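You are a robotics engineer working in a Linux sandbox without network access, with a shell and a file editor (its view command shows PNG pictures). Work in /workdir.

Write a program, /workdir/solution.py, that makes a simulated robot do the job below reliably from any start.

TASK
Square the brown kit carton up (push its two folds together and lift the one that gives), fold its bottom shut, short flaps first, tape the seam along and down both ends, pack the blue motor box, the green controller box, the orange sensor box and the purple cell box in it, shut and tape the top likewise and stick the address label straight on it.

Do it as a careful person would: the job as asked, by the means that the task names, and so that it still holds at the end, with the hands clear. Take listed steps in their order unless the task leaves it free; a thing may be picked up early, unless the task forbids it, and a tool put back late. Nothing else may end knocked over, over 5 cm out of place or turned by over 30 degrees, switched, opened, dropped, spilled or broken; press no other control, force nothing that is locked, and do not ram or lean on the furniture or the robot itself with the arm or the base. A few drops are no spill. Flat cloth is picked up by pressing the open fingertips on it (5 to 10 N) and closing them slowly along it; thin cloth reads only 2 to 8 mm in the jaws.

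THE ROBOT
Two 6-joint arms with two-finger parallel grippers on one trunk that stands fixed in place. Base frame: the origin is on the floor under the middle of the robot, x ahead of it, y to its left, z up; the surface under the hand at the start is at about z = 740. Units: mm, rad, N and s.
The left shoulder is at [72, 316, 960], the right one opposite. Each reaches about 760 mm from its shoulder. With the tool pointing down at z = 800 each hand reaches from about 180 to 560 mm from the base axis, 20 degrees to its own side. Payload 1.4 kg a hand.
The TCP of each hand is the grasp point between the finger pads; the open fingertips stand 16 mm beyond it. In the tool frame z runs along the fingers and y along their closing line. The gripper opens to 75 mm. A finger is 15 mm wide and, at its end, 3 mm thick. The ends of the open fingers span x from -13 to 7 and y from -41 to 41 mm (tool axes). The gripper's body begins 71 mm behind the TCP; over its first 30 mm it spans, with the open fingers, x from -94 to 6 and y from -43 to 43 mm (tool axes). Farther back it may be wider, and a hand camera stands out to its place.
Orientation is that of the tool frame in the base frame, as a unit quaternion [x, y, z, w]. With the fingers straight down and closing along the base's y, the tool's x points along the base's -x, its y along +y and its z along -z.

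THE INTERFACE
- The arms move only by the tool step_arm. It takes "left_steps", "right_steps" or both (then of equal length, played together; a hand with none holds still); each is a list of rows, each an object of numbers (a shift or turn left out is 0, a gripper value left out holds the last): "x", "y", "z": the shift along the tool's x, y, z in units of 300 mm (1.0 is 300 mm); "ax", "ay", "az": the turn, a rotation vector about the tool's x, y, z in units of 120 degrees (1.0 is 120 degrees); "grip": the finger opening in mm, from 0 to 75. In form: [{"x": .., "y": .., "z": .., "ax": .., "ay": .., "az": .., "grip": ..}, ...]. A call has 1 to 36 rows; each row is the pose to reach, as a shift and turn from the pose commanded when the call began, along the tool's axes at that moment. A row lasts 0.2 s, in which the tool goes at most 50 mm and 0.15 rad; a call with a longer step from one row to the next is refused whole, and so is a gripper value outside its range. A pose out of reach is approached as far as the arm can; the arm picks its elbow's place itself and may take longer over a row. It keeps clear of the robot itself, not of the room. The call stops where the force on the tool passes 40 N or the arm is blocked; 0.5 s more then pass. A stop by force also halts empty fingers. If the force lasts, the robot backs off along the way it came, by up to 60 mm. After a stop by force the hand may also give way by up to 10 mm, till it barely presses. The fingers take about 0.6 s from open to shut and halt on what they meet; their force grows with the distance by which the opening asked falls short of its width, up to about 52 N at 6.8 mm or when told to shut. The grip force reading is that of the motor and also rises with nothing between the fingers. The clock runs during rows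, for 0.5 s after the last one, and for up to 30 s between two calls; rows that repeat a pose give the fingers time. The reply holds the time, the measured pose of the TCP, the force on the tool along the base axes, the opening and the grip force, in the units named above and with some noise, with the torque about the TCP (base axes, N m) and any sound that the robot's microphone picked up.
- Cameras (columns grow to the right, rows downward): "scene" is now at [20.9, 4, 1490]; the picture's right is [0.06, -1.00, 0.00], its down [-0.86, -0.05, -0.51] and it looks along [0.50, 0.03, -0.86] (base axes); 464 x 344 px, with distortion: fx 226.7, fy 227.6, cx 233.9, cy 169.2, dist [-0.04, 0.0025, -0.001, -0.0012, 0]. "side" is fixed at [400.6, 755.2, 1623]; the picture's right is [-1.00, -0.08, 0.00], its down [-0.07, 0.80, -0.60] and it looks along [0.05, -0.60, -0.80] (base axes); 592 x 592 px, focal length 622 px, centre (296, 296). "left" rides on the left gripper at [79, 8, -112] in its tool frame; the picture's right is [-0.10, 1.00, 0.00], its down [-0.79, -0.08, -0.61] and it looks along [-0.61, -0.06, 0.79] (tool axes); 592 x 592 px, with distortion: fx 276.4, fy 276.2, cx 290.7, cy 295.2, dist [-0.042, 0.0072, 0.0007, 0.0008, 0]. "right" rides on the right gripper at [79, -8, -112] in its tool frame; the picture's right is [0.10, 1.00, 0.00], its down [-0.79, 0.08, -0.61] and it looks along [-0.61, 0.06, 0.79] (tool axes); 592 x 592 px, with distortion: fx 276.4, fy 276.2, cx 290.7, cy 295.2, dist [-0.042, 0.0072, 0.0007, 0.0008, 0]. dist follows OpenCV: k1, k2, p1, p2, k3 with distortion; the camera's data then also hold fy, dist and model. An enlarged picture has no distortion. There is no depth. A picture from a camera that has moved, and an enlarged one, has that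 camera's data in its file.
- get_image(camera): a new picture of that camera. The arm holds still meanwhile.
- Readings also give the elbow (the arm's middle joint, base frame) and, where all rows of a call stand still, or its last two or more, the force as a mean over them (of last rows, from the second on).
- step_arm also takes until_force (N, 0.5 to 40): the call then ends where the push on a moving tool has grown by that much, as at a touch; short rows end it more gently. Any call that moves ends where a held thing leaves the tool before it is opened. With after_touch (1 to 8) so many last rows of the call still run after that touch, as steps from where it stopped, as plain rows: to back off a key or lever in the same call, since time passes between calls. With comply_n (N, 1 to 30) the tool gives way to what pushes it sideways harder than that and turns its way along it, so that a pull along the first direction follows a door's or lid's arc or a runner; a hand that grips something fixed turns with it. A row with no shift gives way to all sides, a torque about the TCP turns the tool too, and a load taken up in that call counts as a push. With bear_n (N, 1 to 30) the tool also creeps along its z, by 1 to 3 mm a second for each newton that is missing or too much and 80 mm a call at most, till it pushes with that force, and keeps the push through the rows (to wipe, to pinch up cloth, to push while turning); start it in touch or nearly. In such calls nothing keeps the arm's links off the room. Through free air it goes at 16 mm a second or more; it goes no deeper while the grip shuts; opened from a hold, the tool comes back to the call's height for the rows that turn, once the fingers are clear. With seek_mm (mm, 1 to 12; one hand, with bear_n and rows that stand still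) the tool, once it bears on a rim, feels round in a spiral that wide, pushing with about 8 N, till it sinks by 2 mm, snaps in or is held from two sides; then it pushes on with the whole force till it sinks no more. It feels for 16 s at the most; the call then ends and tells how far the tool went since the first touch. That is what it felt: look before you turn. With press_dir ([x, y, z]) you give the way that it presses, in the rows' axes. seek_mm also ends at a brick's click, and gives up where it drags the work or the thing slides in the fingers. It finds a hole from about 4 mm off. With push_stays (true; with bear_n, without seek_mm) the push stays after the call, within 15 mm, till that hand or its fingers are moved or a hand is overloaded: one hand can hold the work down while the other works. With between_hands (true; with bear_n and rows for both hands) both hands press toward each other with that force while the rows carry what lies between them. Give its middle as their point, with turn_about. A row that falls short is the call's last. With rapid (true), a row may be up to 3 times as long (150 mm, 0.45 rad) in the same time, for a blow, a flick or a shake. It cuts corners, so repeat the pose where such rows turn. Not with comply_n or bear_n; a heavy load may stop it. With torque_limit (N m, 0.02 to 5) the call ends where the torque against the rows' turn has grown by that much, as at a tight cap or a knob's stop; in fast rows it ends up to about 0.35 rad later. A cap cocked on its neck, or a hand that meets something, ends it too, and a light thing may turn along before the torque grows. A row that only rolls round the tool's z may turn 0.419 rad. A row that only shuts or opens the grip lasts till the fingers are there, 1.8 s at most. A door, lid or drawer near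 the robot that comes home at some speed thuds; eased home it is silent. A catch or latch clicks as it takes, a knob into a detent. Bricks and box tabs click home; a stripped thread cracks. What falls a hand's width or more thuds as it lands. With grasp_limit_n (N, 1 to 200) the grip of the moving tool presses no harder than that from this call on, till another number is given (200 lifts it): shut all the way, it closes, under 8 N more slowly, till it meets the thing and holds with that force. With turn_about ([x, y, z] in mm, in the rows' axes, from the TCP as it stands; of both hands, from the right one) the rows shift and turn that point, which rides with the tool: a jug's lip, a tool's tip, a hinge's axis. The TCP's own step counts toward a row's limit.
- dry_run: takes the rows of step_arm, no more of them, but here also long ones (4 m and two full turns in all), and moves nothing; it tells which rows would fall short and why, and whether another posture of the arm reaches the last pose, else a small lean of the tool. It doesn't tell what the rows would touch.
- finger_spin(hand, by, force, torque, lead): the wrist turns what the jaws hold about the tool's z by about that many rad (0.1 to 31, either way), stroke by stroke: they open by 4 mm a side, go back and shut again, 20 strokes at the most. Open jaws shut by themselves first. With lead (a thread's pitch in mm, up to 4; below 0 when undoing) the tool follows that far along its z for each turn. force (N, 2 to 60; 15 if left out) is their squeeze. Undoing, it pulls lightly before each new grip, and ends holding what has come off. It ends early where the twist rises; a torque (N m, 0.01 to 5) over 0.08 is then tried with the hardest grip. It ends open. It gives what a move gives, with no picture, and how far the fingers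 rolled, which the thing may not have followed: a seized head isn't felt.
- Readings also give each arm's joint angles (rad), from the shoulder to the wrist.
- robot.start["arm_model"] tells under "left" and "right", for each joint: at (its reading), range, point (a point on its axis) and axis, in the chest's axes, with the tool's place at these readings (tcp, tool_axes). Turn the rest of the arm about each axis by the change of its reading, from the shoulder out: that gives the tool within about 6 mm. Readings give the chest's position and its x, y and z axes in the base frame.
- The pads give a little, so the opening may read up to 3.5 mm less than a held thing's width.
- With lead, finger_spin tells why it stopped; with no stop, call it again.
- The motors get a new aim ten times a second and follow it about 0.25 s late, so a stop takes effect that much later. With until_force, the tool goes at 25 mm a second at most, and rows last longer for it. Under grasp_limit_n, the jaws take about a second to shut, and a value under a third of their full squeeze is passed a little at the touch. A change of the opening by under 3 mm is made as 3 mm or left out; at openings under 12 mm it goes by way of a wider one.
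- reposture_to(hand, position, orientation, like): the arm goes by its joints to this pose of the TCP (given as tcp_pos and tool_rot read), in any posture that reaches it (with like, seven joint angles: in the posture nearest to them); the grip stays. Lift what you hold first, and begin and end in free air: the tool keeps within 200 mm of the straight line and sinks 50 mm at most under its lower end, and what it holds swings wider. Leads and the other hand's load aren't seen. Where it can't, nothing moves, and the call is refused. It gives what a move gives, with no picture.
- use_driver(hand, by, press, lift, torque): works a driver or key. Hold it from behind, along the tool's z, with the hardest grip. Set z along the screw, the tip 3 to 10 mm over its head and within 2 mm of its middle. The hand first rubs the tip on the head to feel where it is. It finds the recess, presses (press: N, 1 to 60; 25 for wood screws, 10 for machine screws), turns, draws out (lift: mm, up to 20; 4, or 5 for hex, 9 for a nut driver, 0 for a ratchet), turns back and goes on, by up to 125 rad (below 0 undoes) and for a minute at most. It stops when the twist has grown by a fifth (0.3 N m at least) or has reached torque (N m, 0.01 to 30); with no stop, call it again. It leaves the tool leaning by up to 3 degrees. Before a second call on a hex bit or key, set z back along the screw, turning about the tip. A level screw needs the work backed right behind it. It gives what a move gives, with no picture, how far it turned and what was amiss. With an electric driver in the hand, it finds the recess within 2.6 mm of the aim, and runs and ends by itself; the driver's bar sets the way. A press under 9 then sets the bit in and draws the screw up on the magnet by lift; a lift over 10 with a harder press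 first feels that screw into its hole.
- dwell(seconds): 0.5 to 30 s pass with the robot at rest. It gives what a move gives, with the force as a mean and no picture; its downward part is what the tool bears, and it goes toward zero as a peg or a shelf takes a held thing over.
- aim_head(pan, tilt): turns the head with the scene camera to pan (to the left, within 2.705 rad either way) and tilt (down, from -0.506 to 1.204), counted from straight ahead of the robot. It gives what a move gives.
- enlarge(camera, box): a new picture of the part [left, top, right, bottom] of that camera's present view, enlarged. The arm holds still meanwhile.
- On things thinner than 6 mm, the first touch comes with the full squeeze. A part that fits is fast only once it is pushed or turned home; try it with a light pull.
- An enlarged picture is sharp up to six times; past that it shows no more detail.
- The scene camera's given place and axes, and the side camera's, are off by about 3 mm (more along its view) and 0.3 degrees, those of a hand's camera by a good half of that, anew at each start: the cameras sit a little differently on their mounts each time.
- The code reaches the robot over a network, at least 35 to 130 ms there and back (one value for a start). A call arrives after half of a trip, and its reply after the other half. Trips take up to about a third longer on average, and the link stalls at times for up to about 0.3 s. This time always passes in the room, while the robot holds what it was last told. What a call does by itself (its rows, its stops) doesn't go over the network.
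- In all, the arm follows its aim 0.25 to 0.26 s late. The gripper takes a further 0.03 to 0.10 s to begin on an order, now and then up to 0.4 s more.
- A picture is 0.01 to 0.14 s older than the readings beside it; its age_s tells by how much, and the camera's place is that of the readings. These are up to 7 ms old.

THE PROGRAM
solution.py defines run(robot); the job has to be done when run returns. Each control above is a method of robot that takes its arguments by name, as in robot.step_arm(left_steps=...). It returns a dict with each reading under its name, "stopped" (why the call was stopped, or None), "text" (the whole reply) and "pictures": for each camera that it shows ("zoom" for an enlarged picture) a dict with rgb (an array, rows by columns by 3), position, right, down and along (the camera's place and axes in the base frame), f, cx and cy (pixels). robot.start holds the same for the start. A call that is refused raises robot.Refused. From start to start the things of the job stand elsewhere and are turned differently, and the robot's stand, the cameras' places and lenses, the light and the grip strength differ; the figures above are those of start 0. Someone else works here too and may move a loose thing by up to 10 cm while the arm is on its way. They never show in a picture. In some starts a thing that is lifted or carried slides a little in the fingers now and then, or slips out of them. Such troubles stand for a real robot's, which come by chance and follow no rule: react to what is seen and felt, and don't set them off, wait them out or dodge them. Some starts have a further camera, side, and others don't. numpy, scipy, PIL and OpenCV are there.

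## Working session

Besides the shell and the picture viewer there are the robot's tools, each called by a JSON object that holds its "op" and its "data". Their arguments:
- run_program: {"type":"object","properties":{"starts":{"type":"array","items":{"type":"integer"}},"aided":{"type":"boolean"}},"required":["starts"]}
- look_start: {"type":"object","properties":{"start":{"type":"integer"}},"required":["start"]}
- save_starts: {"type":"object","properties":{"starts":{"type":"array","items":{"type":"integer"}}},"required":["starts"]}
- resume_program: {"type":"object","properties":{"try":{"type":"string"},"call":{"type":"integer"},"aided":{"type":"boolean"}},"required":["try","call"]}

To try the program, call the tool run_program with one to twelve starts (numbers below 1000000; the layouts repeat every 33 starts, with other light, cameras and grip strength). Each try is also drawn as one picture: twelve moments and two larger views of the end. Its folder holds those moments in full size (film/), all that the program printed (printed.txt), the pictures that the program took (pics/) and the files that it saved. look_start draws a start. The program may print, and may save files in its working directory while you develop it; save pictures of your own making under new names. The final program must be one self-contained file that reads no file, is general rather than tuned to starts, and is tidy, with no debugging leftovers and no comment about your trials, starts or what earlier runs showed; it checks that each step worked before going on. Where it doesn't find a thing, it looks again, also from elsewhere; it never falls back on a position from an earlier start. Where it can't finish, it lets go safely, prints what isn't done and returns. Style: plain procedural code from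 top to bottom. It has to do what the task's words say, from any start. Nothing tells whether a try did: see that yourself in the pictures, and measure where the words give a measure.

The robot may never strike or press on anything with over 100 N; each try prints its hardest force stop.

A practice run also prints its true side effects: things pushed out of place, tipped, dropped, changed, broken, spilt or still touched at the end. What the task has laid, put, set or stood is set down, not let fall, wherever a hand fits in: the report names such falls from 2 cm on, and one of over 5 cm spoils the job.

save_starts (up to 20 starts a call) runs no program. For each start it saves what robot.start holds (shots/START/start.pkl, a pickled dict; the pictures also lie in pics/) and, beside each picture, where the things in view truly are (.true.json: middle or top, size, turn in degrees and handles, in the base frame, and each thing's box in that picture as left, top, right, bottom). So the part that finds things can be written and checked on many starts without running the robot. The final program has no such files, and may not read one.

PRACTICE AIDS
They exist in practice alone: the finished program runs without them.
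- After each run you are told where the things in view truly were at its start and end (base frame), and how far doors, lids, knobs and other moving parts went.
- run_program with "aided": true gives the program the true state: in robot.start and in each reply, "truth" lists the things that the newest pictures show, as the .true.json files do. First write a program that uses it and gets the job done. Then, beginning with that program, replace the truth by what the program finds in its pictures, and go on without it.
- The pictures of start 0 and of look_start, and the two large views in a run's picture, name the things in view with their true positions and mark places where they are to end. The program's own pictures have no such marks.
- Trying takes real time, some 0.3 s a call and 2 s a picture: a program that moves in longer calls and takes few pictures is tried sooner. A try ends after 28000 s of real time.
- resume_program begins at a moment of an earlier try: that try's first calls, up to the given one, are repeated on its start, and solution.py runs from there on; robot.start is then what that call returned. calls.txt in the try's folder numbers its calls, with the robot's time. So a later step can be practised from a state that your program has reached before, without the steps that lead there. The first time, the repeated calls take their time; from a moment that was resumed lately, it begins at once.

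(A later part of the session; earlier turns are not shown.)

```bash
cd /workdir; ls; wc -l src/*.py exp/*.py; cat src/ORDER; cat mk.py; cat src/base.py
```

```text
a1.py
a10.py
a11.py
a12.py
a13.py
a14.py
a15.py
a2.py
a3.py
a4.py
a5.py
a6.py
a7.py
a8.py
a9.py
exp
lib.py
mk.py
pics
runs
sheet.py
shots
solution.py
src
start0
tab.py
tm.py
v
  302 src/base.py
  122 src/cal.py
   79 src/carton.py
  133 src/dev.py
  201 src/see.py
   97 src/square.py
   55 src/turn.py
   24 exp/c1.py
   14 exp/c2.py
  121 exp/common.py
   24 exp/e1.py
   26 exp/e2.py
   18 exp/e2b.py
   30 exp/e3.py
   12 exp/e4.py
   17 exp/e5.py
   30 exp/e6.py
   28 exp/e7.py
   15 exp/e8.py
   19 exp/e9.py
   10 exp/f1.py
   11 exp/g1.py
   28 exp/g2.py
   18 exp/g3.py
   13 exp/g4.py
    8 exp/h1.py
   21 exp/p1.py
   14 exp/q1.py
    5 exp/q2.py
    8 exp/q3.py
   16 exp/q4.py
   12 exp/r1.py
   13 exp/r2.py
   19 exp/r3.py
   21 exp/r4.py
   19 exp/r5.py
    6 exp/r6.py
   72 exp/turn_dbg.py
 1681 total
base.py see.py cal.py carton.py square.py turn.py
#!/usr/bin/env python3
"""mk.py exp.py [try mark]: builds solution.py from src parts + an experiment; with a mark, embeds the saved state as BLOB."""
import sys, glob, base64, zlib, pickle, os
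parts = [p for p in open('/workdir/src/ORDER').read().split()]
txt = ''.join(open('/workdir/src/' + p).read() for p in parts)
txt += open('/workdir/src/dev.py').read() + '\n' + open('/workdir/exp/common.py').read()
if len(sys.argv) > 2:
    d = glob.glob(f'/workdir/runs/{sys.argv[2]}*')[0]
    f = glob.glob(d + f'/**/mark_{sys.argv[3]}.pkl', recursive=True)[0]
    raw = open(f, 'rb').read()
    print('resume', os.path.basename(d), 'call', pickle.loads(raw)[0])
    txt += f'\nBLOB = {base64.b64encode(zlib.compress(raw))!r}\n'
else:
    txt += '\nBLOB = None\n'
txt += '\n' + open(sys.argv[1]).read()
compile(txt, 'solution.py', 'exec')
open('/workdir/solution.py', 'w').write(txt)
import itertools
import math
import numpy as np
import cv2
from scipy.spatial.transform import Rotation

HANDS = ("left", "right")
SIDE = {"left": 1.0, "right": -1.0}
TABLE = 740.0
X, Y, Z = np.eye(3)
S = {}


class Trouble(Exception):
    """A step that cannot be finished."""


# ---------------------------------------------------------------- geometry

def vec(*a):
    return np.array(a, float)


def unit(v):
    v = np.asarray(v, float)
    return v / np.linalg.norm(v)


def spin(w):
    """The rotation by a rotation vector in rad."""
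    return cv2.Rodrigues(np.asarray(w, float))[0]


def rot(axis, deg):
    return spin(unit(axis) * math.radians(deg))


def rotvec(R):
    return Rotation.from_matrix(R).as_rotvec()


def pose(p, R=np.eye(3)):
    T = np.eye(4)
    T[:3, :3] = R
    T[:3, 3] = p
    return T


def inv(T):
    return pose(-T[:3, :3].T @ T[:3, 3], T[:3, :3].T)


def at(T, p):
    return np.asarray(p, float) @ T[:3, :3].T + T[:3, 3]


def nudge(x):
    """A small change of pose from three shifts in mm and three turns in degrees."""
    return pose(x[:3], spin(np.radians(x[3:6])))


def shifted(T, d):
    return pose(T[:3, 3] + np.asarray(d, float), T[:3, :3])


def turned(T, point, axis, deg):
    R = rot(axis, deg)
    return pose(point + R @ (T[:3, 3] - point), R @ T[:3, :3])


def tool_axes(z, x):
    """Tool orientation with the fingers along z and the hand camera toward x."""
    z = unit(z)
    y = unit(np.cross(z, x))
    return np.column_stack([np.cross(y, z), y, z])


def blend(A, B, t):
    w = rotvec(A[:3, :3].T @ B[:3, :3])
    return pose(A[:3, 3] + t * (B[:3, 3] - A[:3, 3]), A[:3, :3] @ spin(w * t))


def gap(A, B):
    return np.linalg.norm(A[:3, 3] - B[:3, 3]), np.linalg.norm(rotvec(A[:3, :3].T @ B[:3, :3]))


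# ---------------------------------------------------------------- kinematics

LOW = vec(-2.583, -1.536, 0.035, -1.536, 0.035, -2.059)
HIGH = vec(3.019, 2.059, 3.054, 1.536, 3.107, 2.059)
WRIST = vec(-44.0, 0.0, -166.3)
UPPER, FORE, FORE_BEND, NECK = 264.0, math.hypot(60, 245), math.atan2(60, 245), 74.0
TIP = vec(-3.0, 0.0, 16.0)
STIFF = vec(80, 80, 80, 10, 11, 10)
FLEX = np.radians([0.06, 0.06, 0.06, 0.5, 0.5, 0.5])


def chain(hand, q):
    """Points and axes of the six joints, and the tool pose, for joint angles q."""
    s = SIDE[hand]
    points = np.array([[60, 0, 919], [80, 0, 960], [80, 0, 1224], [20, 0, 1469], [20, 0, 1543], [20, 0, 1543.0]])
    points[:, 1] = 300 * s
    axes = np.array([-s * Z, Y, Y, Y, -s * X, Y])
    T = pose([64, 133.7 * s, 1543], np.column_stack([X, s * Z, -s * Y]))
    for i in range(5, -1, -1):
        R = spin(axes[i] * q[i])
        points[i + 1:] = (points[i + 1:] - points[i]) @ R.T + points[i]
        axes[i + 1:] = axes[i + 1:] @ R.T
        T = pose(R @ (T[:3, 3] - points[i]) + points[i], R @ T[:3, :3])
    return points, axes, T


def joints_for(hand, T):
    """Joint angles for a tool pose and their least distance from a limit in rad (below 0: out of reach)."""
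    s = SIDE[hand]
    w = at(T, WRIST) - vec(60, 300 * s, 960)
    swing = math.atan2(w[1], w[0])
    c, n = math.cos(swing), math.sin(swing)
    R = np.array([[c, n, 0], [-n, c, 0], [0, 0, 1]]) @ T[:3, :3]
    z = R[:, 2]
    q5 = math.acos(max(-1, min(1, -s * z[1])))
    pitch = math.atan2(z[0], z[2])
    if pitch < -1.0:
        pitch += 2 * math.pi
    out = math.hypot(w[0], w[1]) - 20 - NECK * math.sin(pitch)
    up = w[2] - NECK * math.cos(pitch)
    d = math.hypot(out, up)
    bend = math.acos(max(-1, min(1, (d * d - UPPER ** 2 - FORE ** 2) / (2 * UPPER * FORE))))
    q2 = math.atan2(out, up) - math.atan2(FORE * math.sin(bend), UPPER + FORE * math.cos(bend))
    q3 = bend + FORE_BEND
    ref = vec(math.cos(pitch), 0, -math.sin(pitch))
    q6 = math.atan2(-s * np.cross(ref, R[:, 0]) @ z, ref @ R[:, 0])
    q = vec(-s * swing, q2, q3, pitch - q2 - q3, q5, q6)
    margin = min((q - LOW).min(), (HIGH - q).min(), (UPPER + FORE - d) / 150)
    return q, margin


def weight_torque(hand, q):
    """What the arm's own weight does to each joint, in N m."""
    points, axes, T = chain(hand, q)
    centres = np.vstack([points[1], (points[1:4] + points[2:5]) / 2, points[4], at(T, [-27, 0, -101])])
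    weights = vec(0, 13.7, 9.8, 4.4, 3.9, 7.2)
    total = np.cumsum(weights[::-1])[::-1]
    levers = np.cumsum((centres * weights[:, None])[::-1], 0)[::-1] - total[:, None] * points
    return (axes[:, 1] * levers[:, 0] - axes[:, 0] * levers[:, 1]) / 1000


def true_pose(hand, q, error=None):
    """Where the tool truly is at motor angles q; error holds the joints' zero errors and the arm's base error."""
    error = S["error"][hand] if error is None else error
    base = pose([60, 300 * SIDE[hand], 920])
    T = chain(hand, q + np.radians(error[:6]) + FLEX * weight_torque(hand, q))[2]
    return base @ nudge(error[6:12]) @ inv(base) @ T


def motor_joints(hand, T):
    """Motor angles that put the tool truly at T, and their least distance from a limit."""
    error = S["error"][hand]
    base = pose([60, 300 * SIDE[hand], 920])
    q, margin = joints_for(hand, base @ inv(nudge(error[6:12])) @ inv(base) @ T)
    q = q - np.radians(error[:6]) - FLEX * weight_torque(hand, q)
    straight = 1 - math.cos(max(0.0, q[2] - FORE_BEND) / 2)
    return q, min(margin, (q - LOW).min(), (HIGH - q).min(), straight * 3.4)


def reach_margin(hand, poses):
    return min(motor_joints(hand, T)[1] for T in poses)


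def joint_path(hand, A, B):
    """Poses from A to B along which the joints turn evenly."""
    a, b = motor_joints(hand, A)[0], motor_joints(hand, B)[0]
    n = max(1, math.ceil(np.abs(b - a).max() / 0.3))
    return [true_pose(hand, a + (b - a) * i / n) for i in range(1, n)] + [B]


def tip_pose(point, R, tip=TIP):
    return pose(np.asarray(point, float) - R @ tip, R)


def give(hand, q, push, point):
    """How far each joint has to be wound up for the tool to exert push (N) at one of its points."""
    points, axes, T = chain(hand, q)
    return (axes * np.cross(at(T, point) - points, np.asarray(push, float))).sum(1) / 1000 * (1 / STIFF + FLEX)


def pressing(hand, T, push, point=TIP):
    """The pose to command so that the soft arm rests at T while it exerts push (N) at a point of the tool."""
    q = motor_joints(hand, T)[0]
    return true_pose(hand, q + give(hand, q, push, point))


def carrying(hand, q):
    """Motor angles that make up for the weight of what the hand holds."""
    weight, point = S["load"].get(hand, (0.0, TIP))
    return q + give(hand, q, weight * Z, point) if weight else q


# ---------------------------------------------------------------- moving

def begin(robot):
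    S["robot"] = robot
    S["reply"] = robot.start
    S["error"] = {h: np.zeros(12) for h in HANDS}
    S["load"] = {}
    S["sent"] = {h: read_pose(h) for h in HANDS}
    S["aim"] = {h: where(h) for h in HANDS}


def read_pose(hand):
    r = S["reply"]
    return pose(r[hand + "_tcp_pos"], Rotation.from_quat(r[hand + "_tool_rot"]).as_matrix())


def under_load(hand, q):
    """Motor angles q with the give of the links under what the hand is pressing on."""
    return q - FLEX * STIFF * (joints_for(hand, S["sent"][hand])[0] - q)


def where(hand):
    return true_pose(hand, under_load(hand, joints_for(hand, read_pose(hand))[0]))


def force(hand):
    return np.array(S["reply"][hand + "_wrist_force"], float)


def width(hand):
    return S["reply"][hand + "_width"]


def call(name, **args):
    r = getattr(S["robot"], name)(**args)
    if "left_tcp_pos" in r:
        S["reply"] = r
    return r


def row_for(start, T, grip):
    D = inv(start) @ T
    row = dict(zip(("x", "y", "z"), map(float, D[:3, 3] / 300)))
    row.update(zip(("ax", "ay", "az"), map(float, rotvec(D[:3, :3]) / math.radians(120))))
    if grip is not None:
        row["grip"] = float(grip)
    return row


def move(paths, speed=200.0, turn=0.68, grips=None, hold=0, **options):
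    """Takes the hands through their lists of poses together; tells why it stopped early, or None."""
    paths = {h: ([p] if isinstance(p, np.ndarray) and p.ndim == 2 else list(p)) for h, p in paths.items()}
    grips = grips or {}
    for h in grips:
        paths.setdefault(h, [S["aim"][h]])
    last = {h: S["aim"][h] for h in paths}
    aims = []
    for k in range(max(len(p) for p in paths.values())):
        goal = {h: p[min(k, len(p) - 1)] for h, p in paths.items()}
        gaps = [gap(last[h], goal[h]) for h in paths]
        n = max(1, math.ceil(max(max(d / speed, a / turn) for d, a in gaps) / 0.2 - 1e-6))
        aims += [{h: blend(last[h], goal[h], (i + 1) / n) for h in paths} for i in range(n)]
        last = goal
    aims += [last] * hold
    if speed > 225 or turn > 0.7:
        options["rapid"] = True
    rows = []
    for aim in aims:
        solved = {h: motor_joints(h, T) for h, T in aim.items()}
        for h, (q, margin) in solved.items():
            if margin < 0:
                raise Trouble(f"the {h} hand can't reach {aim[h][:3, 3].round()} with joints {np.degrees(q).round()}")
        rows.append({h: chain(h, carrying(h, q))[2] for h, (q, margin) in solved.items()})
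    first = 0
    while first < len(rows):
        end = first + 1
        while end < min(len(rows), first + 36) and all(gap(S["sent"][h], T)[1] < 2.0 for h, T in rows[end].items()):
            end += 1
        steps = {h + "_steps": [row_for(S["sent"][h], row[h], grips.get(h)) for row in rows[first:end]] for h in paths}
        reply = call("step_arm", **steps, **options)
        if reply["stopped"] or "as far as the arm can" in reply["text"]:
            for h in paths:
                S["sent"][h] = read_pose(h)
                S["aim"][h] = where(h)
            return reply["stopped"] or "out of reach"
        S["sent"].update(rows[end - 1])
        S["aim"].update(aims[end - 1])
        first = end
    return None


def travel(goals, **options):
    """A quick move through free air, by the joints."""
    return move({h: joint_path(h, S["aim"][h], T) for h, T in goals.items()}, speed=350, turn=1.2, **options)


def settle(goals, within=1.5, tries=2):
    """Makes up for the joints' friction till the fingertips are at their goals."""
    for _ in range(tries):
        off = {h: at(T, TIP) - at(where(h), TIP) for h, T in goals.items()}
        paths = {h: shifted(S["aim"][h], d * min(1.0, 8 / np.linalg.norm(d))) for h, d in off.items() if np.linalg.norm(d) > within}
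        if not paths:
            return
        move(paths)
```

```bash
cd /workdir; cat src/see.py src/cal.py src/carton.py
```

```text
# ---------------------------------------------------------------- cameras

def camera_pose(pic):
    R = np.column_stack([pic["right"], pic["down"], pic["along"]])
    return pose(pic["position"], Rotation.from_matrix(R).as_matrix())


def picture(camera, points=None):
    """A new picture with its camera's true pose under "C"; with points, an enlargement round them."""
    if points is None:
        pic = dict(call("get_image", camera=camera)["pictures"][camera])
    else:
        whole = S["lens"][camera]
        C = where(camera) @ S["mount"][camera] if camera in HANDS else whole["C"]
        px = project(whole, C, points)
        h, w = whole["rgb"].shape[:2]
        middle, half = (px.min(0) + px.max(0)) / 2, min(0.5, max(1 / 12, (np.ptp(px, axis=0) / (w, h)).max() / 2)) * vec(w, h)
        middle = np.clip(middle, half, (w, h) - half)
        box = [int(round(v)) for v in (*(middle - half), *(middle + half))]
        pic = dict(call("enlarge", camera=camera, box=box)["pictures"]["zoom"])
    if camera in HANDS:
        pic["q"] = under_load(camera, joints_for(camera, camera_pose(pic) @ inv(S["given mount"][camera]))[0])
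        pic["C"] = true_pose(camera, pic["q"]) @ S["mount"][camera]
    else:
        pic["C"] = camera_pose(pic) @ S["mount"][camera]
    if points is None:
        S["lens"][camera] = pic
    return pic


def project(pic, C, points):
    """Pixels of base-frame points in a picture taken from camera pose C."""
    p = (np.asarray(points, float) - C[:3, 3]) @ C[:3, :3]
    depth = np.maximum(p[..., 2], 1.0)
    a, b = np.clip(p[..., 0] / depth, -2, 2), np.clip(p[..., 1] / depth, -2, 2)
    k1, k2, p1, p2, k3 = pic.get("dist", np.zeros(5))
    r = a * a + b * b
    a, b = a * k + 2 * p1 * a * b + p2 * (r + 2 * a * a), b * k + p1 * (r + 2 * b * b) + 2 * p2 * a * b
    return np.stack([pic["cx"] - 0.5 + pic["f"] * a, pic["cy"] - 0.5 + pic.get("fy", pic["f"]) * b], -1)


def rays(pic, C, pixels):
    K = np.array([[pic["f"], 0, pic["cx"] - 0.5], [0, pic.get("fy", pic["f"]), pic["cy"] - 0.5], [0, 0, 1]])
    p = cv2.undistortPoints(np.asarray(pixels, float).reshape(-1, 1, 2), K, np.asarray(pic.get("dist", np.zeros(5)), float))[:, 0]
    return np.column_stack([p, np.ones(len(p))]) @ C[:3, :3].T


def on_plane(pic, C, pixels, height):
    d = rays(pic, C, pixels)
    return C[:3, 3] + d * ((height - C[2, 3]) / np.minimum(d[:, 2], -1e-3))[:, None]


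def plan_view(pic, image, height, area, step=2.0):
    """An image of a picture laid out on a level plane: rows go along x, columns along y."""
    x, y = np.meshgrid(np.arange(area[0], area[1], step), np.arange(area[2], area[3], step), indexing="ij")
    px = project(pic, pic["C"], np.stack([x, y, np.full_like(x, height)], -1)).astype(np.float32)
    return cv2.remap(np.asarray(image, np.float32), px[..., 0], px[..., 1], cv2.INTER_LINEAR)


def find_rectangle(pic, likeness, height, size, yaws, area, step=2.0, rim=8.0):
    """The best place and turn for a level rectangle that is alike inside and unlike round it, and its score."""
    view = plan_view(pic, likeness, height, area, step)
    n = int((np.hypot(*size) / 2 + 2 * rim) / step)
    x, y = np.meshgrid(np.arange(-n, n + 1) * step, np.arange(-n, n + 1) * step, indexing="ij")
    best = None, -1.0
    for yaw in yaws:
        c, s = math.cos(math.radians(yaw)), math.sin(math.radians(yaw))
        out = np.maximum(np.abs(c * x + s * y) - size[0] / 2, np.abs(c * y - s * x) - size[1] / 2)
        inside, ring = np.clip(0.5 - out / step, 0, 1), np.clip(0.5 - (out - rim) / step, 0, 1)
        ring = ring - inside
        score = cv2.filter2D(view, -1, inside / inside.sum() - 0.5 * ring / ring.sum(), borderType=cv2.BORDER_CONSTANT)
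        i, j = np.unravel_index(score.argmax(), score.shape)
        if score[i, j] > best[1]:
            best = pose([area[0] + i * step, area[2] + j * step, height], rot(Z, yaw)), float(score[i, j])
    return best


# ---------------------------------------------------------------- fitting models to pictures

CORNERS = np.array([[a, b, c] for a in (-1, 1) for b in (-1, 1) for c in (-1, 1)], float)


def brownness(pic):
    if "brown" not in pic:
        rgb = cv2.GaussianBlur(np.asarray(pic["rgb"], np.float32), (0, 0), 0.7)
        pic["light"] = rgb.sum(2)
        pic["brown"] = (rgb[..., 1] - rgb[..., 2]) / (pic["light"] + 40)
    return pic["brown"]


def sample(image, pixels):
    p = np.asarray(pixels, np.float32)
    return cv2.remap(image, p[..., 0], p[..., 1], cv2.INTER_LINEAR, borderMode=cv2.BORDER_REPLICATE)


def outline(pic, C, blocks, spacing=6.0):
    """Points on the outline of some blocks (pose, half size): block, place in it, pixel, outward normal."""
    h, w = pic["rgb"].shape[:2]
    mask = np.zeros((2 * h, 2 * w), np.uint8)
    which, local, ahead, middle = [], [], [], []
    for k, (T, half) in enumerate(blocks):
        corners = CORNERS * half
        if ((at(T, corners) - C[:3, 3]) @ C[:3, 2]).min() < 30:
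            continue
        px = project(pic, C, at(T, corners))
        hull = cv2.convexHull(px.astype(np.float32), returnPoints=False)[:, 0]
        rim = []
        for a, b in zip(hull, np.roll(hull, -1)):
            n = int(min(200, np.linalg.norm(px[a] - px[b]) / spacing))
            rim.append(corners[a] + np.linspace(0, 1, 6)[:, None] * (corners[b] - corners[a]))
            if n:
                p = corners[a] + ((np.arange(n) + 0.5) / n)[:, None] * (corners[b] - corners[a])
                which += [k] * n
                local.append(p)
                ahead.append(at(T, p + unit(corners[b] - corners[a])))
                middle += [px.mean(0)] * n
        cv2.fillPoly(mask, [np.int32((project(pic, C, at(T, np.vstack(rim))) * 2 + 0.5) * 8)], 1, shift=3)
    if not which:
        return np.zeros(0, int), np.zeros((0, 3)), np.zeros((0, 2)), np.zeros((0, 2))
    which, local = np.array(which), np.vstack(local)
    px = project(pic, C, place(blocks, which, local))
    along = project(pic, C, np.vstack(ahead)) - px
    normal = along[:, ::-1] * (1, -1) / (np.linalg.norm(along, axis=1, keepdims=True) + 1e-9)
    normal *= np.sign(((px - np.array(middle)) * normal).sum(1, keepdims=True))
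    keep = (px > 3).all(1) & (px < (w - 4, h - 4)).all(1)
    for d in (1.2, 4, 8):
        probe = np.clip(np.int32((px + d * normal) * 2 + 1), 0, (2 * w - 1, 2 * h - 1))
        keep &= mask[probe[:, 1], probe[:, 0]] == 0
    return which[keep], local[keep], px[keep], normal[keep]


def place(blocks, which, local):
    T = np.array([b[0] for b in blocks])[which]
    return np.einsum("nij,nj->ni", T[:, :3, :3], local) + T[:, :3, 3]


def brown_edges(pic, px, normal, reach):
    """How far along each normal the brown card ends, and whether that edge was seen."""
    steps = np.arange(-reach - 5, reach + 5.01, 0.5)
    line = px[:, None] + steps[None, :, None] * normal[:, None]
    brown, light = sample(brownness(pic), line), sample(pic["light"], line)
    drop = brown[:, 7:-13] - brown[:, 13:-7]
    drop = np.where((light[:, 20:] > 0.5 * light[:, :-20]) & (brown[:, :-20] - brown[:, 20:] > 0.04), drop, 0)
    s = steps[10:-10]
    best = (drop * np.exp(-0.5 * (s / reach) ** 2)).argmax(1)
    near = np.abs(s[None] - s[best][:, None]) <= 1.5
    weight = np.where(near, np.maximum(drop - 0.6 * drop[np.arange(len(px)), best][:, None], 0), 0) + 1e-9 * near
    return (weight * s).sum(1) / weight.sum(1), drop[np.arange(len(px)), best] > 0.025


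def fit(pics, build, x, sigma, reaches, guess=None, edges=brown_edges):
    """Fits numbers x, each good to about sigma, so that the blocks that build(x) gives with the camera poses
    lie on the edges in the pictures. Gives x, and for each picture how many outline points agree of how many."""
    start, x, sigma = np.array(x, float), np.array(x if guess is None else guess, float), np.array(sigma, float)
    for reach in reaches:
        cameras, blocks = build(x)
        found = []
        for pic, C in zip(pics, cameras):
            which, local, px, normal = outline(pic, C, blocks)
            shift, seen = edges(pic, px, normal, reach) if len(px) else (np.zeros(0), np.zeros(0, bool))
            found.append((which[seen], local[seen], (px + shift[:, None] * normal)[seen], normal[seen], len(px)))

        def misses(x):
            cameras, blocks = build(x)
            return np.concatenate([((project(pic, C, place(blocks, f[0], f[1])) - f[2]) * f[3]).sum(1)
                                   for pic, C, f in zip(pics, cameras, found)])

        r = misses(x)
        J = np.column_stack([(misses(x + d) - r) / 0.01 for d in np.diag(sigma) * 0.01])
        step = np.zeros(len(x))
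        for scale in (reach / 2, reach / 3, reach / 4, reach / 5):
            weight = 0.3 / max(1.0, reach / 6) ** 2 / (1 + ((r + J @ step) / max(scale, 0.6)) ** 2)
            step = -np.linalg.solve(J.T @ (J * weight[:, None]) + np.eye(len(x)), J.T @ (weight * r) + (x - start) / sigma)
        x = x + step * sigma
    parts = np.split(np.abs(misses(x)), np.cumsum([len(f[0]) for f in found])[:-1])
    return x, [(int((p < 1.5).sum()), f[4]) for p, f in zip(parts, found)]


# ---------------------------------------------------------------- the carton

CARD, LONG, SHORT, HIGH_WALL = 3.5, 220.0, 150.0, 101.0
WALLS = ("front", "right", "back", "left")


def panels(T, angle, flaps=None):
    """The carton's twelve panels. T lies under the middle of its front wall, x along it, z into the carton;
    angle is that between the walls; flaps holds the angle by which each (wall, end) is folded in."""
    hinge = T @ pose([-LONG / 2, 0, CARD])
    blocks = {}
    for wall, length, turn in zip(WALLS, (LONG, SHORT) * 2, (angle, 180 - angle) * 2):
        middle = hinge @ pose([length / 2, 0, -CARD / 2])
        blocks[wall] = middle, vec(length / 2, HIGH_WALL / 2, CARD / 2)
        inset, reach = (0.0, 77.0) if length == LONG else (CARD, 69.0)
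        for end in (-1, 1):
            crease = middle @ pose([0, end * (HIGH_WALL / 2 - inset), 0], rot(X, end * (flaps or {}).get((wall, end), 0.0)))
            blocks[wall, end] = crease @ pose([0, end * (inset + reach / 2), 0]), vec(length / 2 - 3, reach / 2, CARD / 2)
        hinge = hinge @ pose([length, 0, 0], rot(Y, -turn))
    return blocks


# ---------------------------------------------------------------- learning where the hands truly are

PARK = {h: pose([230, 440 * SIDE[h], 960], tool_axes(-Z, -X)) for h in HANDS}


def on_table(x):
    return pose([x[0], x[1], TABLE], rot(Z, x[2]))


def table_numbers(T):
    return vec(T[0, 3], T[1, 3], math.degrees(math.atan2(T[1, 0], T[0, 0])))


def find_flat_carton():
    """The pose of the flat carton, and the picture that shows it."""
    for pan, tilt in ((0.0, 1.04), (0.2, 0.95), (-0.2, 1.15)):
        call("aim_head", pan=pan, tilt=tilt)
        pic = picture("scene")
        brown = np.clip((brownness(pic) - 0.04) / 0.04, 0, 1)
        T, score = find_rectangle(pic, brown, TABLE + 9, (370, 250), range(-135, -44, 3), (150, 800, -450, 450), 4.0, 12.0)
        if score < 0.6:
            continue
        pic = picture("scene", at(T, CORNERS * (215, 160, 0)))
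        x, agree = fit([pic], lambda x: ([pic["C"]], list(panels(on_table(x), 2).values())),
                       table_numbers(T @ pose([-75, 0, 0])), (15, 15, 4), (14, 8, 5, 3))
        if agree[0][0] > 0.3 * agree[0][1]:
            return on_table(x), pic
    raise Trouble("I can't find the flat carton")


def viewpoints(hand, target, count):
    """Poses in widely different postures from which the hand's camera sees a point."""
    s, choices = SIDE[hand], []
    for x, y, z, roll in itertools.product((220, 300, 380, 460), (150, 230, 310), (960, 1030), range(0, 360, 20)):
        eye = vec(x, s * y, z)
        R = tool_axes(target - eye, rot(Z, roll) @ X) @ rot(Y, 25)
        T = pose(eye - R @ vec(79, 0, -112), R)
        q, margin = motor_joints(hand, T)
        body = at(T, [[0, 41, 16], [0, -41, 16], [100, 0, -112], [-94, 0, -90], WRIST])
        clear = body[:, 2].min() > 845 and (s * body[:, 1]).min() > 35 and 185 < body[:, 0].min() and body[:, 0].max() < 570
        if margin > 0.15 and q[1] > 0.1 and q[2] < 2.3 and clear and np.linalg.norm(target - eye) < 450:
            choices.append((q * (1, 1, 1, 1, 1.5, 0.6), T))
    if len(choices) < count:
        raise Trouble("the carton is out of the hands' sight")
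    chosen = [min(choices, key=lambda c: c[0][5])]
    while len(chosen) < count:
        chosen.append(max(choices, key=lambda c: min(np.linalg.norm(c[0] - d[0]) for d in chosen)))
    return [T for _, T in sorted(chosen, key=lambda c: c[0][5])]


def fingertip_pixel(light, guess):
    u, v = np.int32(np.round(guess))
    big = cv2.resize(light[v - 16:v + 24, u - 16:u + 16], None, fx=4, fy=4, interpolation=cv2.INTER_CUBIC)
    dark, bright = np.percentile(big[-24:], 15), np.median(big[:40])
    parts = cv2.connectedComponents(np.uint8(big < (dark + bright) / 2))[1]
    rows, columns = np.nonzero(parts == np.bincount(parts[-1], parts[-1] > 0).argmax())
    if bright < 1.5 * dark + 20 or rows.min() < 4:
        return guess
    return vec(u - 16.4 + columns[rows < rows.min() + 6].mean() / 4, v - 16.5 + rows.min() / 4)


def camera_mount(hand, pics):
    """Where the camera sits on the hand, from where it sees the open fingertips."""
    M, tips = S["given mount"][hand], np.array([[6.2, -39.15, 16], [6.2, 39.15, 16]])
    light = np.sort([np.asarray(p["rgb"], np.float32).sum(2) for p in pics], 0)[-2]
    guess = project(pics[0], M, tips)
    seen = np.array([fingertip_pixel(light, g) for g in guess])
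    J = np.column_stack([(project(pics[0], shifted(M, d), tips) - guess).ravel() for d in np.eye(3)])
    return shifted(M, np.linalg.solve(J.T @ J + np.eye(3) * 0.05, J.T @ (seen - guess).ravel()))


def solve_errors(carton, scene, pics):
    """Fits the arms' errors, the head camera's error and the carton's place to the pictures of the carton."""
    mounts = {h: camera_mount(h, pics[h]) for h in HANDS}
    arm = [1.0, 1.5, 1.5, 3.5, 2.5, 3.5, 10, 10, 7, 0.4, 0.4, 0.05] + [0.7] * 3 + [0.17] * 3

    def mount(hand, x):
        return pose(TIP) @ nudge(x[12:18]) @ pose(-TIP) @ mounts[hand]

    def cameras(hand, x):
        return [true_pose(hand, p["q"], x[:12]) @ mount(hand, x) for p in pics[hand]]

    flat = list(panels(carton, 2).values())
    first = [fit(pics[h], lambda x: (cameras(h, x), flat), np.zeros(18), arm, (40, 30, 20, 12, 8))[0] for h in HANDS]
    x, agree = fit([scene] + pics["left"] + pics["right"],
                   lambda x: ([scene["C"] @ nudge(x[3:9])] + cameras("left", x[9:27]) + cameras("right", x[27:]),
                              list(panels(on_table(x), 2).values())),
                   np.r_[table_numbers(carton), np.zeros(42)], [8, 8, 2, 3, 3, 6, 0.3, 0.3, 0.3] + arm * 2, (6, 4, 3, 3),
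                   np.r_[table_numbers(carton), np.zeros(6), first[0], first[1]])
    good = np.array([a > 0.3 * n for a, n in agree[1:]])
    if min(part.mean() for part in np.split(good, 2)) < 0.7:
        return None
    S["mount"]["scene"] = S["mount"]["scene"] @ nudge(x[3:9])
    S["lens"]["scene"]["C"] = camera_pose(S["lens"]["scene"]) @ S["mount"]["scene"]
    for h, part in zip(HANDS, (x[9:27], x[27:])):
        S["error"][h], S["mount"][h] = part[:12], mount(h, part)
        S["aim"][h] = true_pose(h, joints_for(h, S["sent"][h])[0])
    return on_table(x)


def calibrate():
    """Looks at the flat carton with every camera; gives the carton's pose."""
    start = S["robot"].start["pictures"]
    S["given mount"] = {h: inv(read_pose(h)) @ camera_pose(start[h]) for h in HANDS}
    S["mount"] = dict(S["given mount"], scene=np.eye(4))
    S["lens"] = {h: start[h] for h in HANDS}
    for _ in range(3):
        travel(PARK, grips={h: 75 for h in HANDS})
        carton, scene = find_flat_carton()
        views = {h: viewpoints(h, at(carton, [75, 0, 0]), 5) for h in HANDS}
        pics = {h: [] for h in HANDS}
        for k in range(5):
            travel({h: views[h][k] for h in HANDS}, hold=2)
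            for h in HANDS:
                pics[h].append(picture(h))
        note("calibration", (carton, scene, pics))
        carton = solve_errors(carton, scene, pics)
        if carton is not None:
            return carton
    raise Trouble("the hands' cameras don't agree on where the carton is")


# ---------------------------------------------------------------- finding the squared carton

STANCES = {"lying": 0, "bottom up": -90, "bottom away": 180, "upright": 90}
SHORT_FLAPS, LONG_FLAPS = ("left", "right"), ("front", "back")
BOTTOM, TOP = -1, 1


def carton_pose(stance, x):
    """The pose of the carton's middle from its x, y, turn and the angle between its walls."""
    lying = CARD + SHORT / 2 * math.sin(math.radians(x[3]))
    height = {"bottom up": HIGH_WALL / 2 + 77, "upright": (HIGH_WALL + CARD) / 2}.get(stance, lying)
    return pose([x[0], x[1], TABLE + height], rot(Z, x[2]) @ rot(X, STANCES[stance]))


def tube(stance, x, flaps=None):
    a = math.radians(x[3])
    foot = pose([-SHORT / 2 * math.cos(a), 0, -CARD - SHORT / 2 * math.sin(a)])
    return panels(carton_pose(stance, x) @ foot, x[3], S["flaps"] if flaps is None else flaps)


def silhouette(pic, blocks, scale):
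    mask = np.zeros([n // scale for n in pic["rgb"].shape[:2]], np.uint8)
    for px in project(pic, pic["C"], np.array([at(T, CORNERS * half) for T, half in blocks])):
        cv2.fillConvexPoly(mask, cv2.convexHull(np.int32(((px + 0.5) / scale - 0.5) * 8)), 1, shift=3)
    return mask > 0


def climb(score, x, steps, rounds=4):
    """Climbs to the best score near x with ever finer steps."""
    x, best = np.array(x, float), score(x)
    for size in 0.5 ** np.arange(rounds):
        for _ in range(12):
            before = best
            for d in np.diag(steps)[np.flatnonzero(steps)] * size:
                for trial in (x + d, x - d):
                    value = score(trial)
                    if value > best:
                        x, best = trial, value
                        break
            if best == before:
                break
    return x, best


def match_carton(pic, stance, x, rigid, widely):
    """The carton's numbers that fit a picture's brown best, and the share of its outline that is seen there."""
    h, w = pic["rgb"].shape[:2]
    brown = cv2.resize(np.clip((brownness(pic) - 0.055) / 0.015, -1, 1), (w // 2, h // 2), interpolation=cv2.INTER_AREA)

    def score(x):
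        return brown[silhouette(pic, tube(stance, x).values(), 2)].sum() if 5 < x[3] < 136 else -1e9

    starts = [np.array(x, float)]
    if widely:
        starts += [x + vec(a, b, c, 0) for a in (-70, 70) for b in (-70, 70) for c in (-40, 0, 40)]
    x = max((climb(score, s, (16, 16, 8, 0 if rigid else 12), 3) for s in starts), key=lambda c: c[1])[0]
    x, agree = fit([pic], lambda x: ([pic["C"]], list(tube(stance, x).values())), x, (10, 10, 5, 0.3 if rigid else 8), (8, 5, 3, 3))
    return x, agree[0][0] / max(1, agree[0][1])


def find_carton(stance, x, others=(), rigid=False):
    """Looks for the carton, which should be near x; gives its stance and its numbers."""
    travel(PARK)
    for tilt, span in ((1.04, 230), (0.95, 400), (1.15, 400)):
        if span > 230:
            call("aim_head", pan=0.0, tilt=tilt)
            picture("scene")
        pic = picture("scene", vec(x[0], x[1], TABLE + 110) + CORNERS * (span - 40, span, 110))
        note("carton", (pic, stance, x, dict(S["flaps"])))
        found = [(*match_carton(pic, stance, x, rigid, span > 230), stance)]
        if found[0][1] < 0.7:
            found += [(*match_carton(pic, s, x, rigid, True), s) for s in (stance, *others)]
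        x2, share, stance2 = max(found, key=lambda f: f[1])
        report(stance2, x2, share)
        if share > 0.5:
            return stance2, x2
    raise Trouble("I can't find the carton")
```

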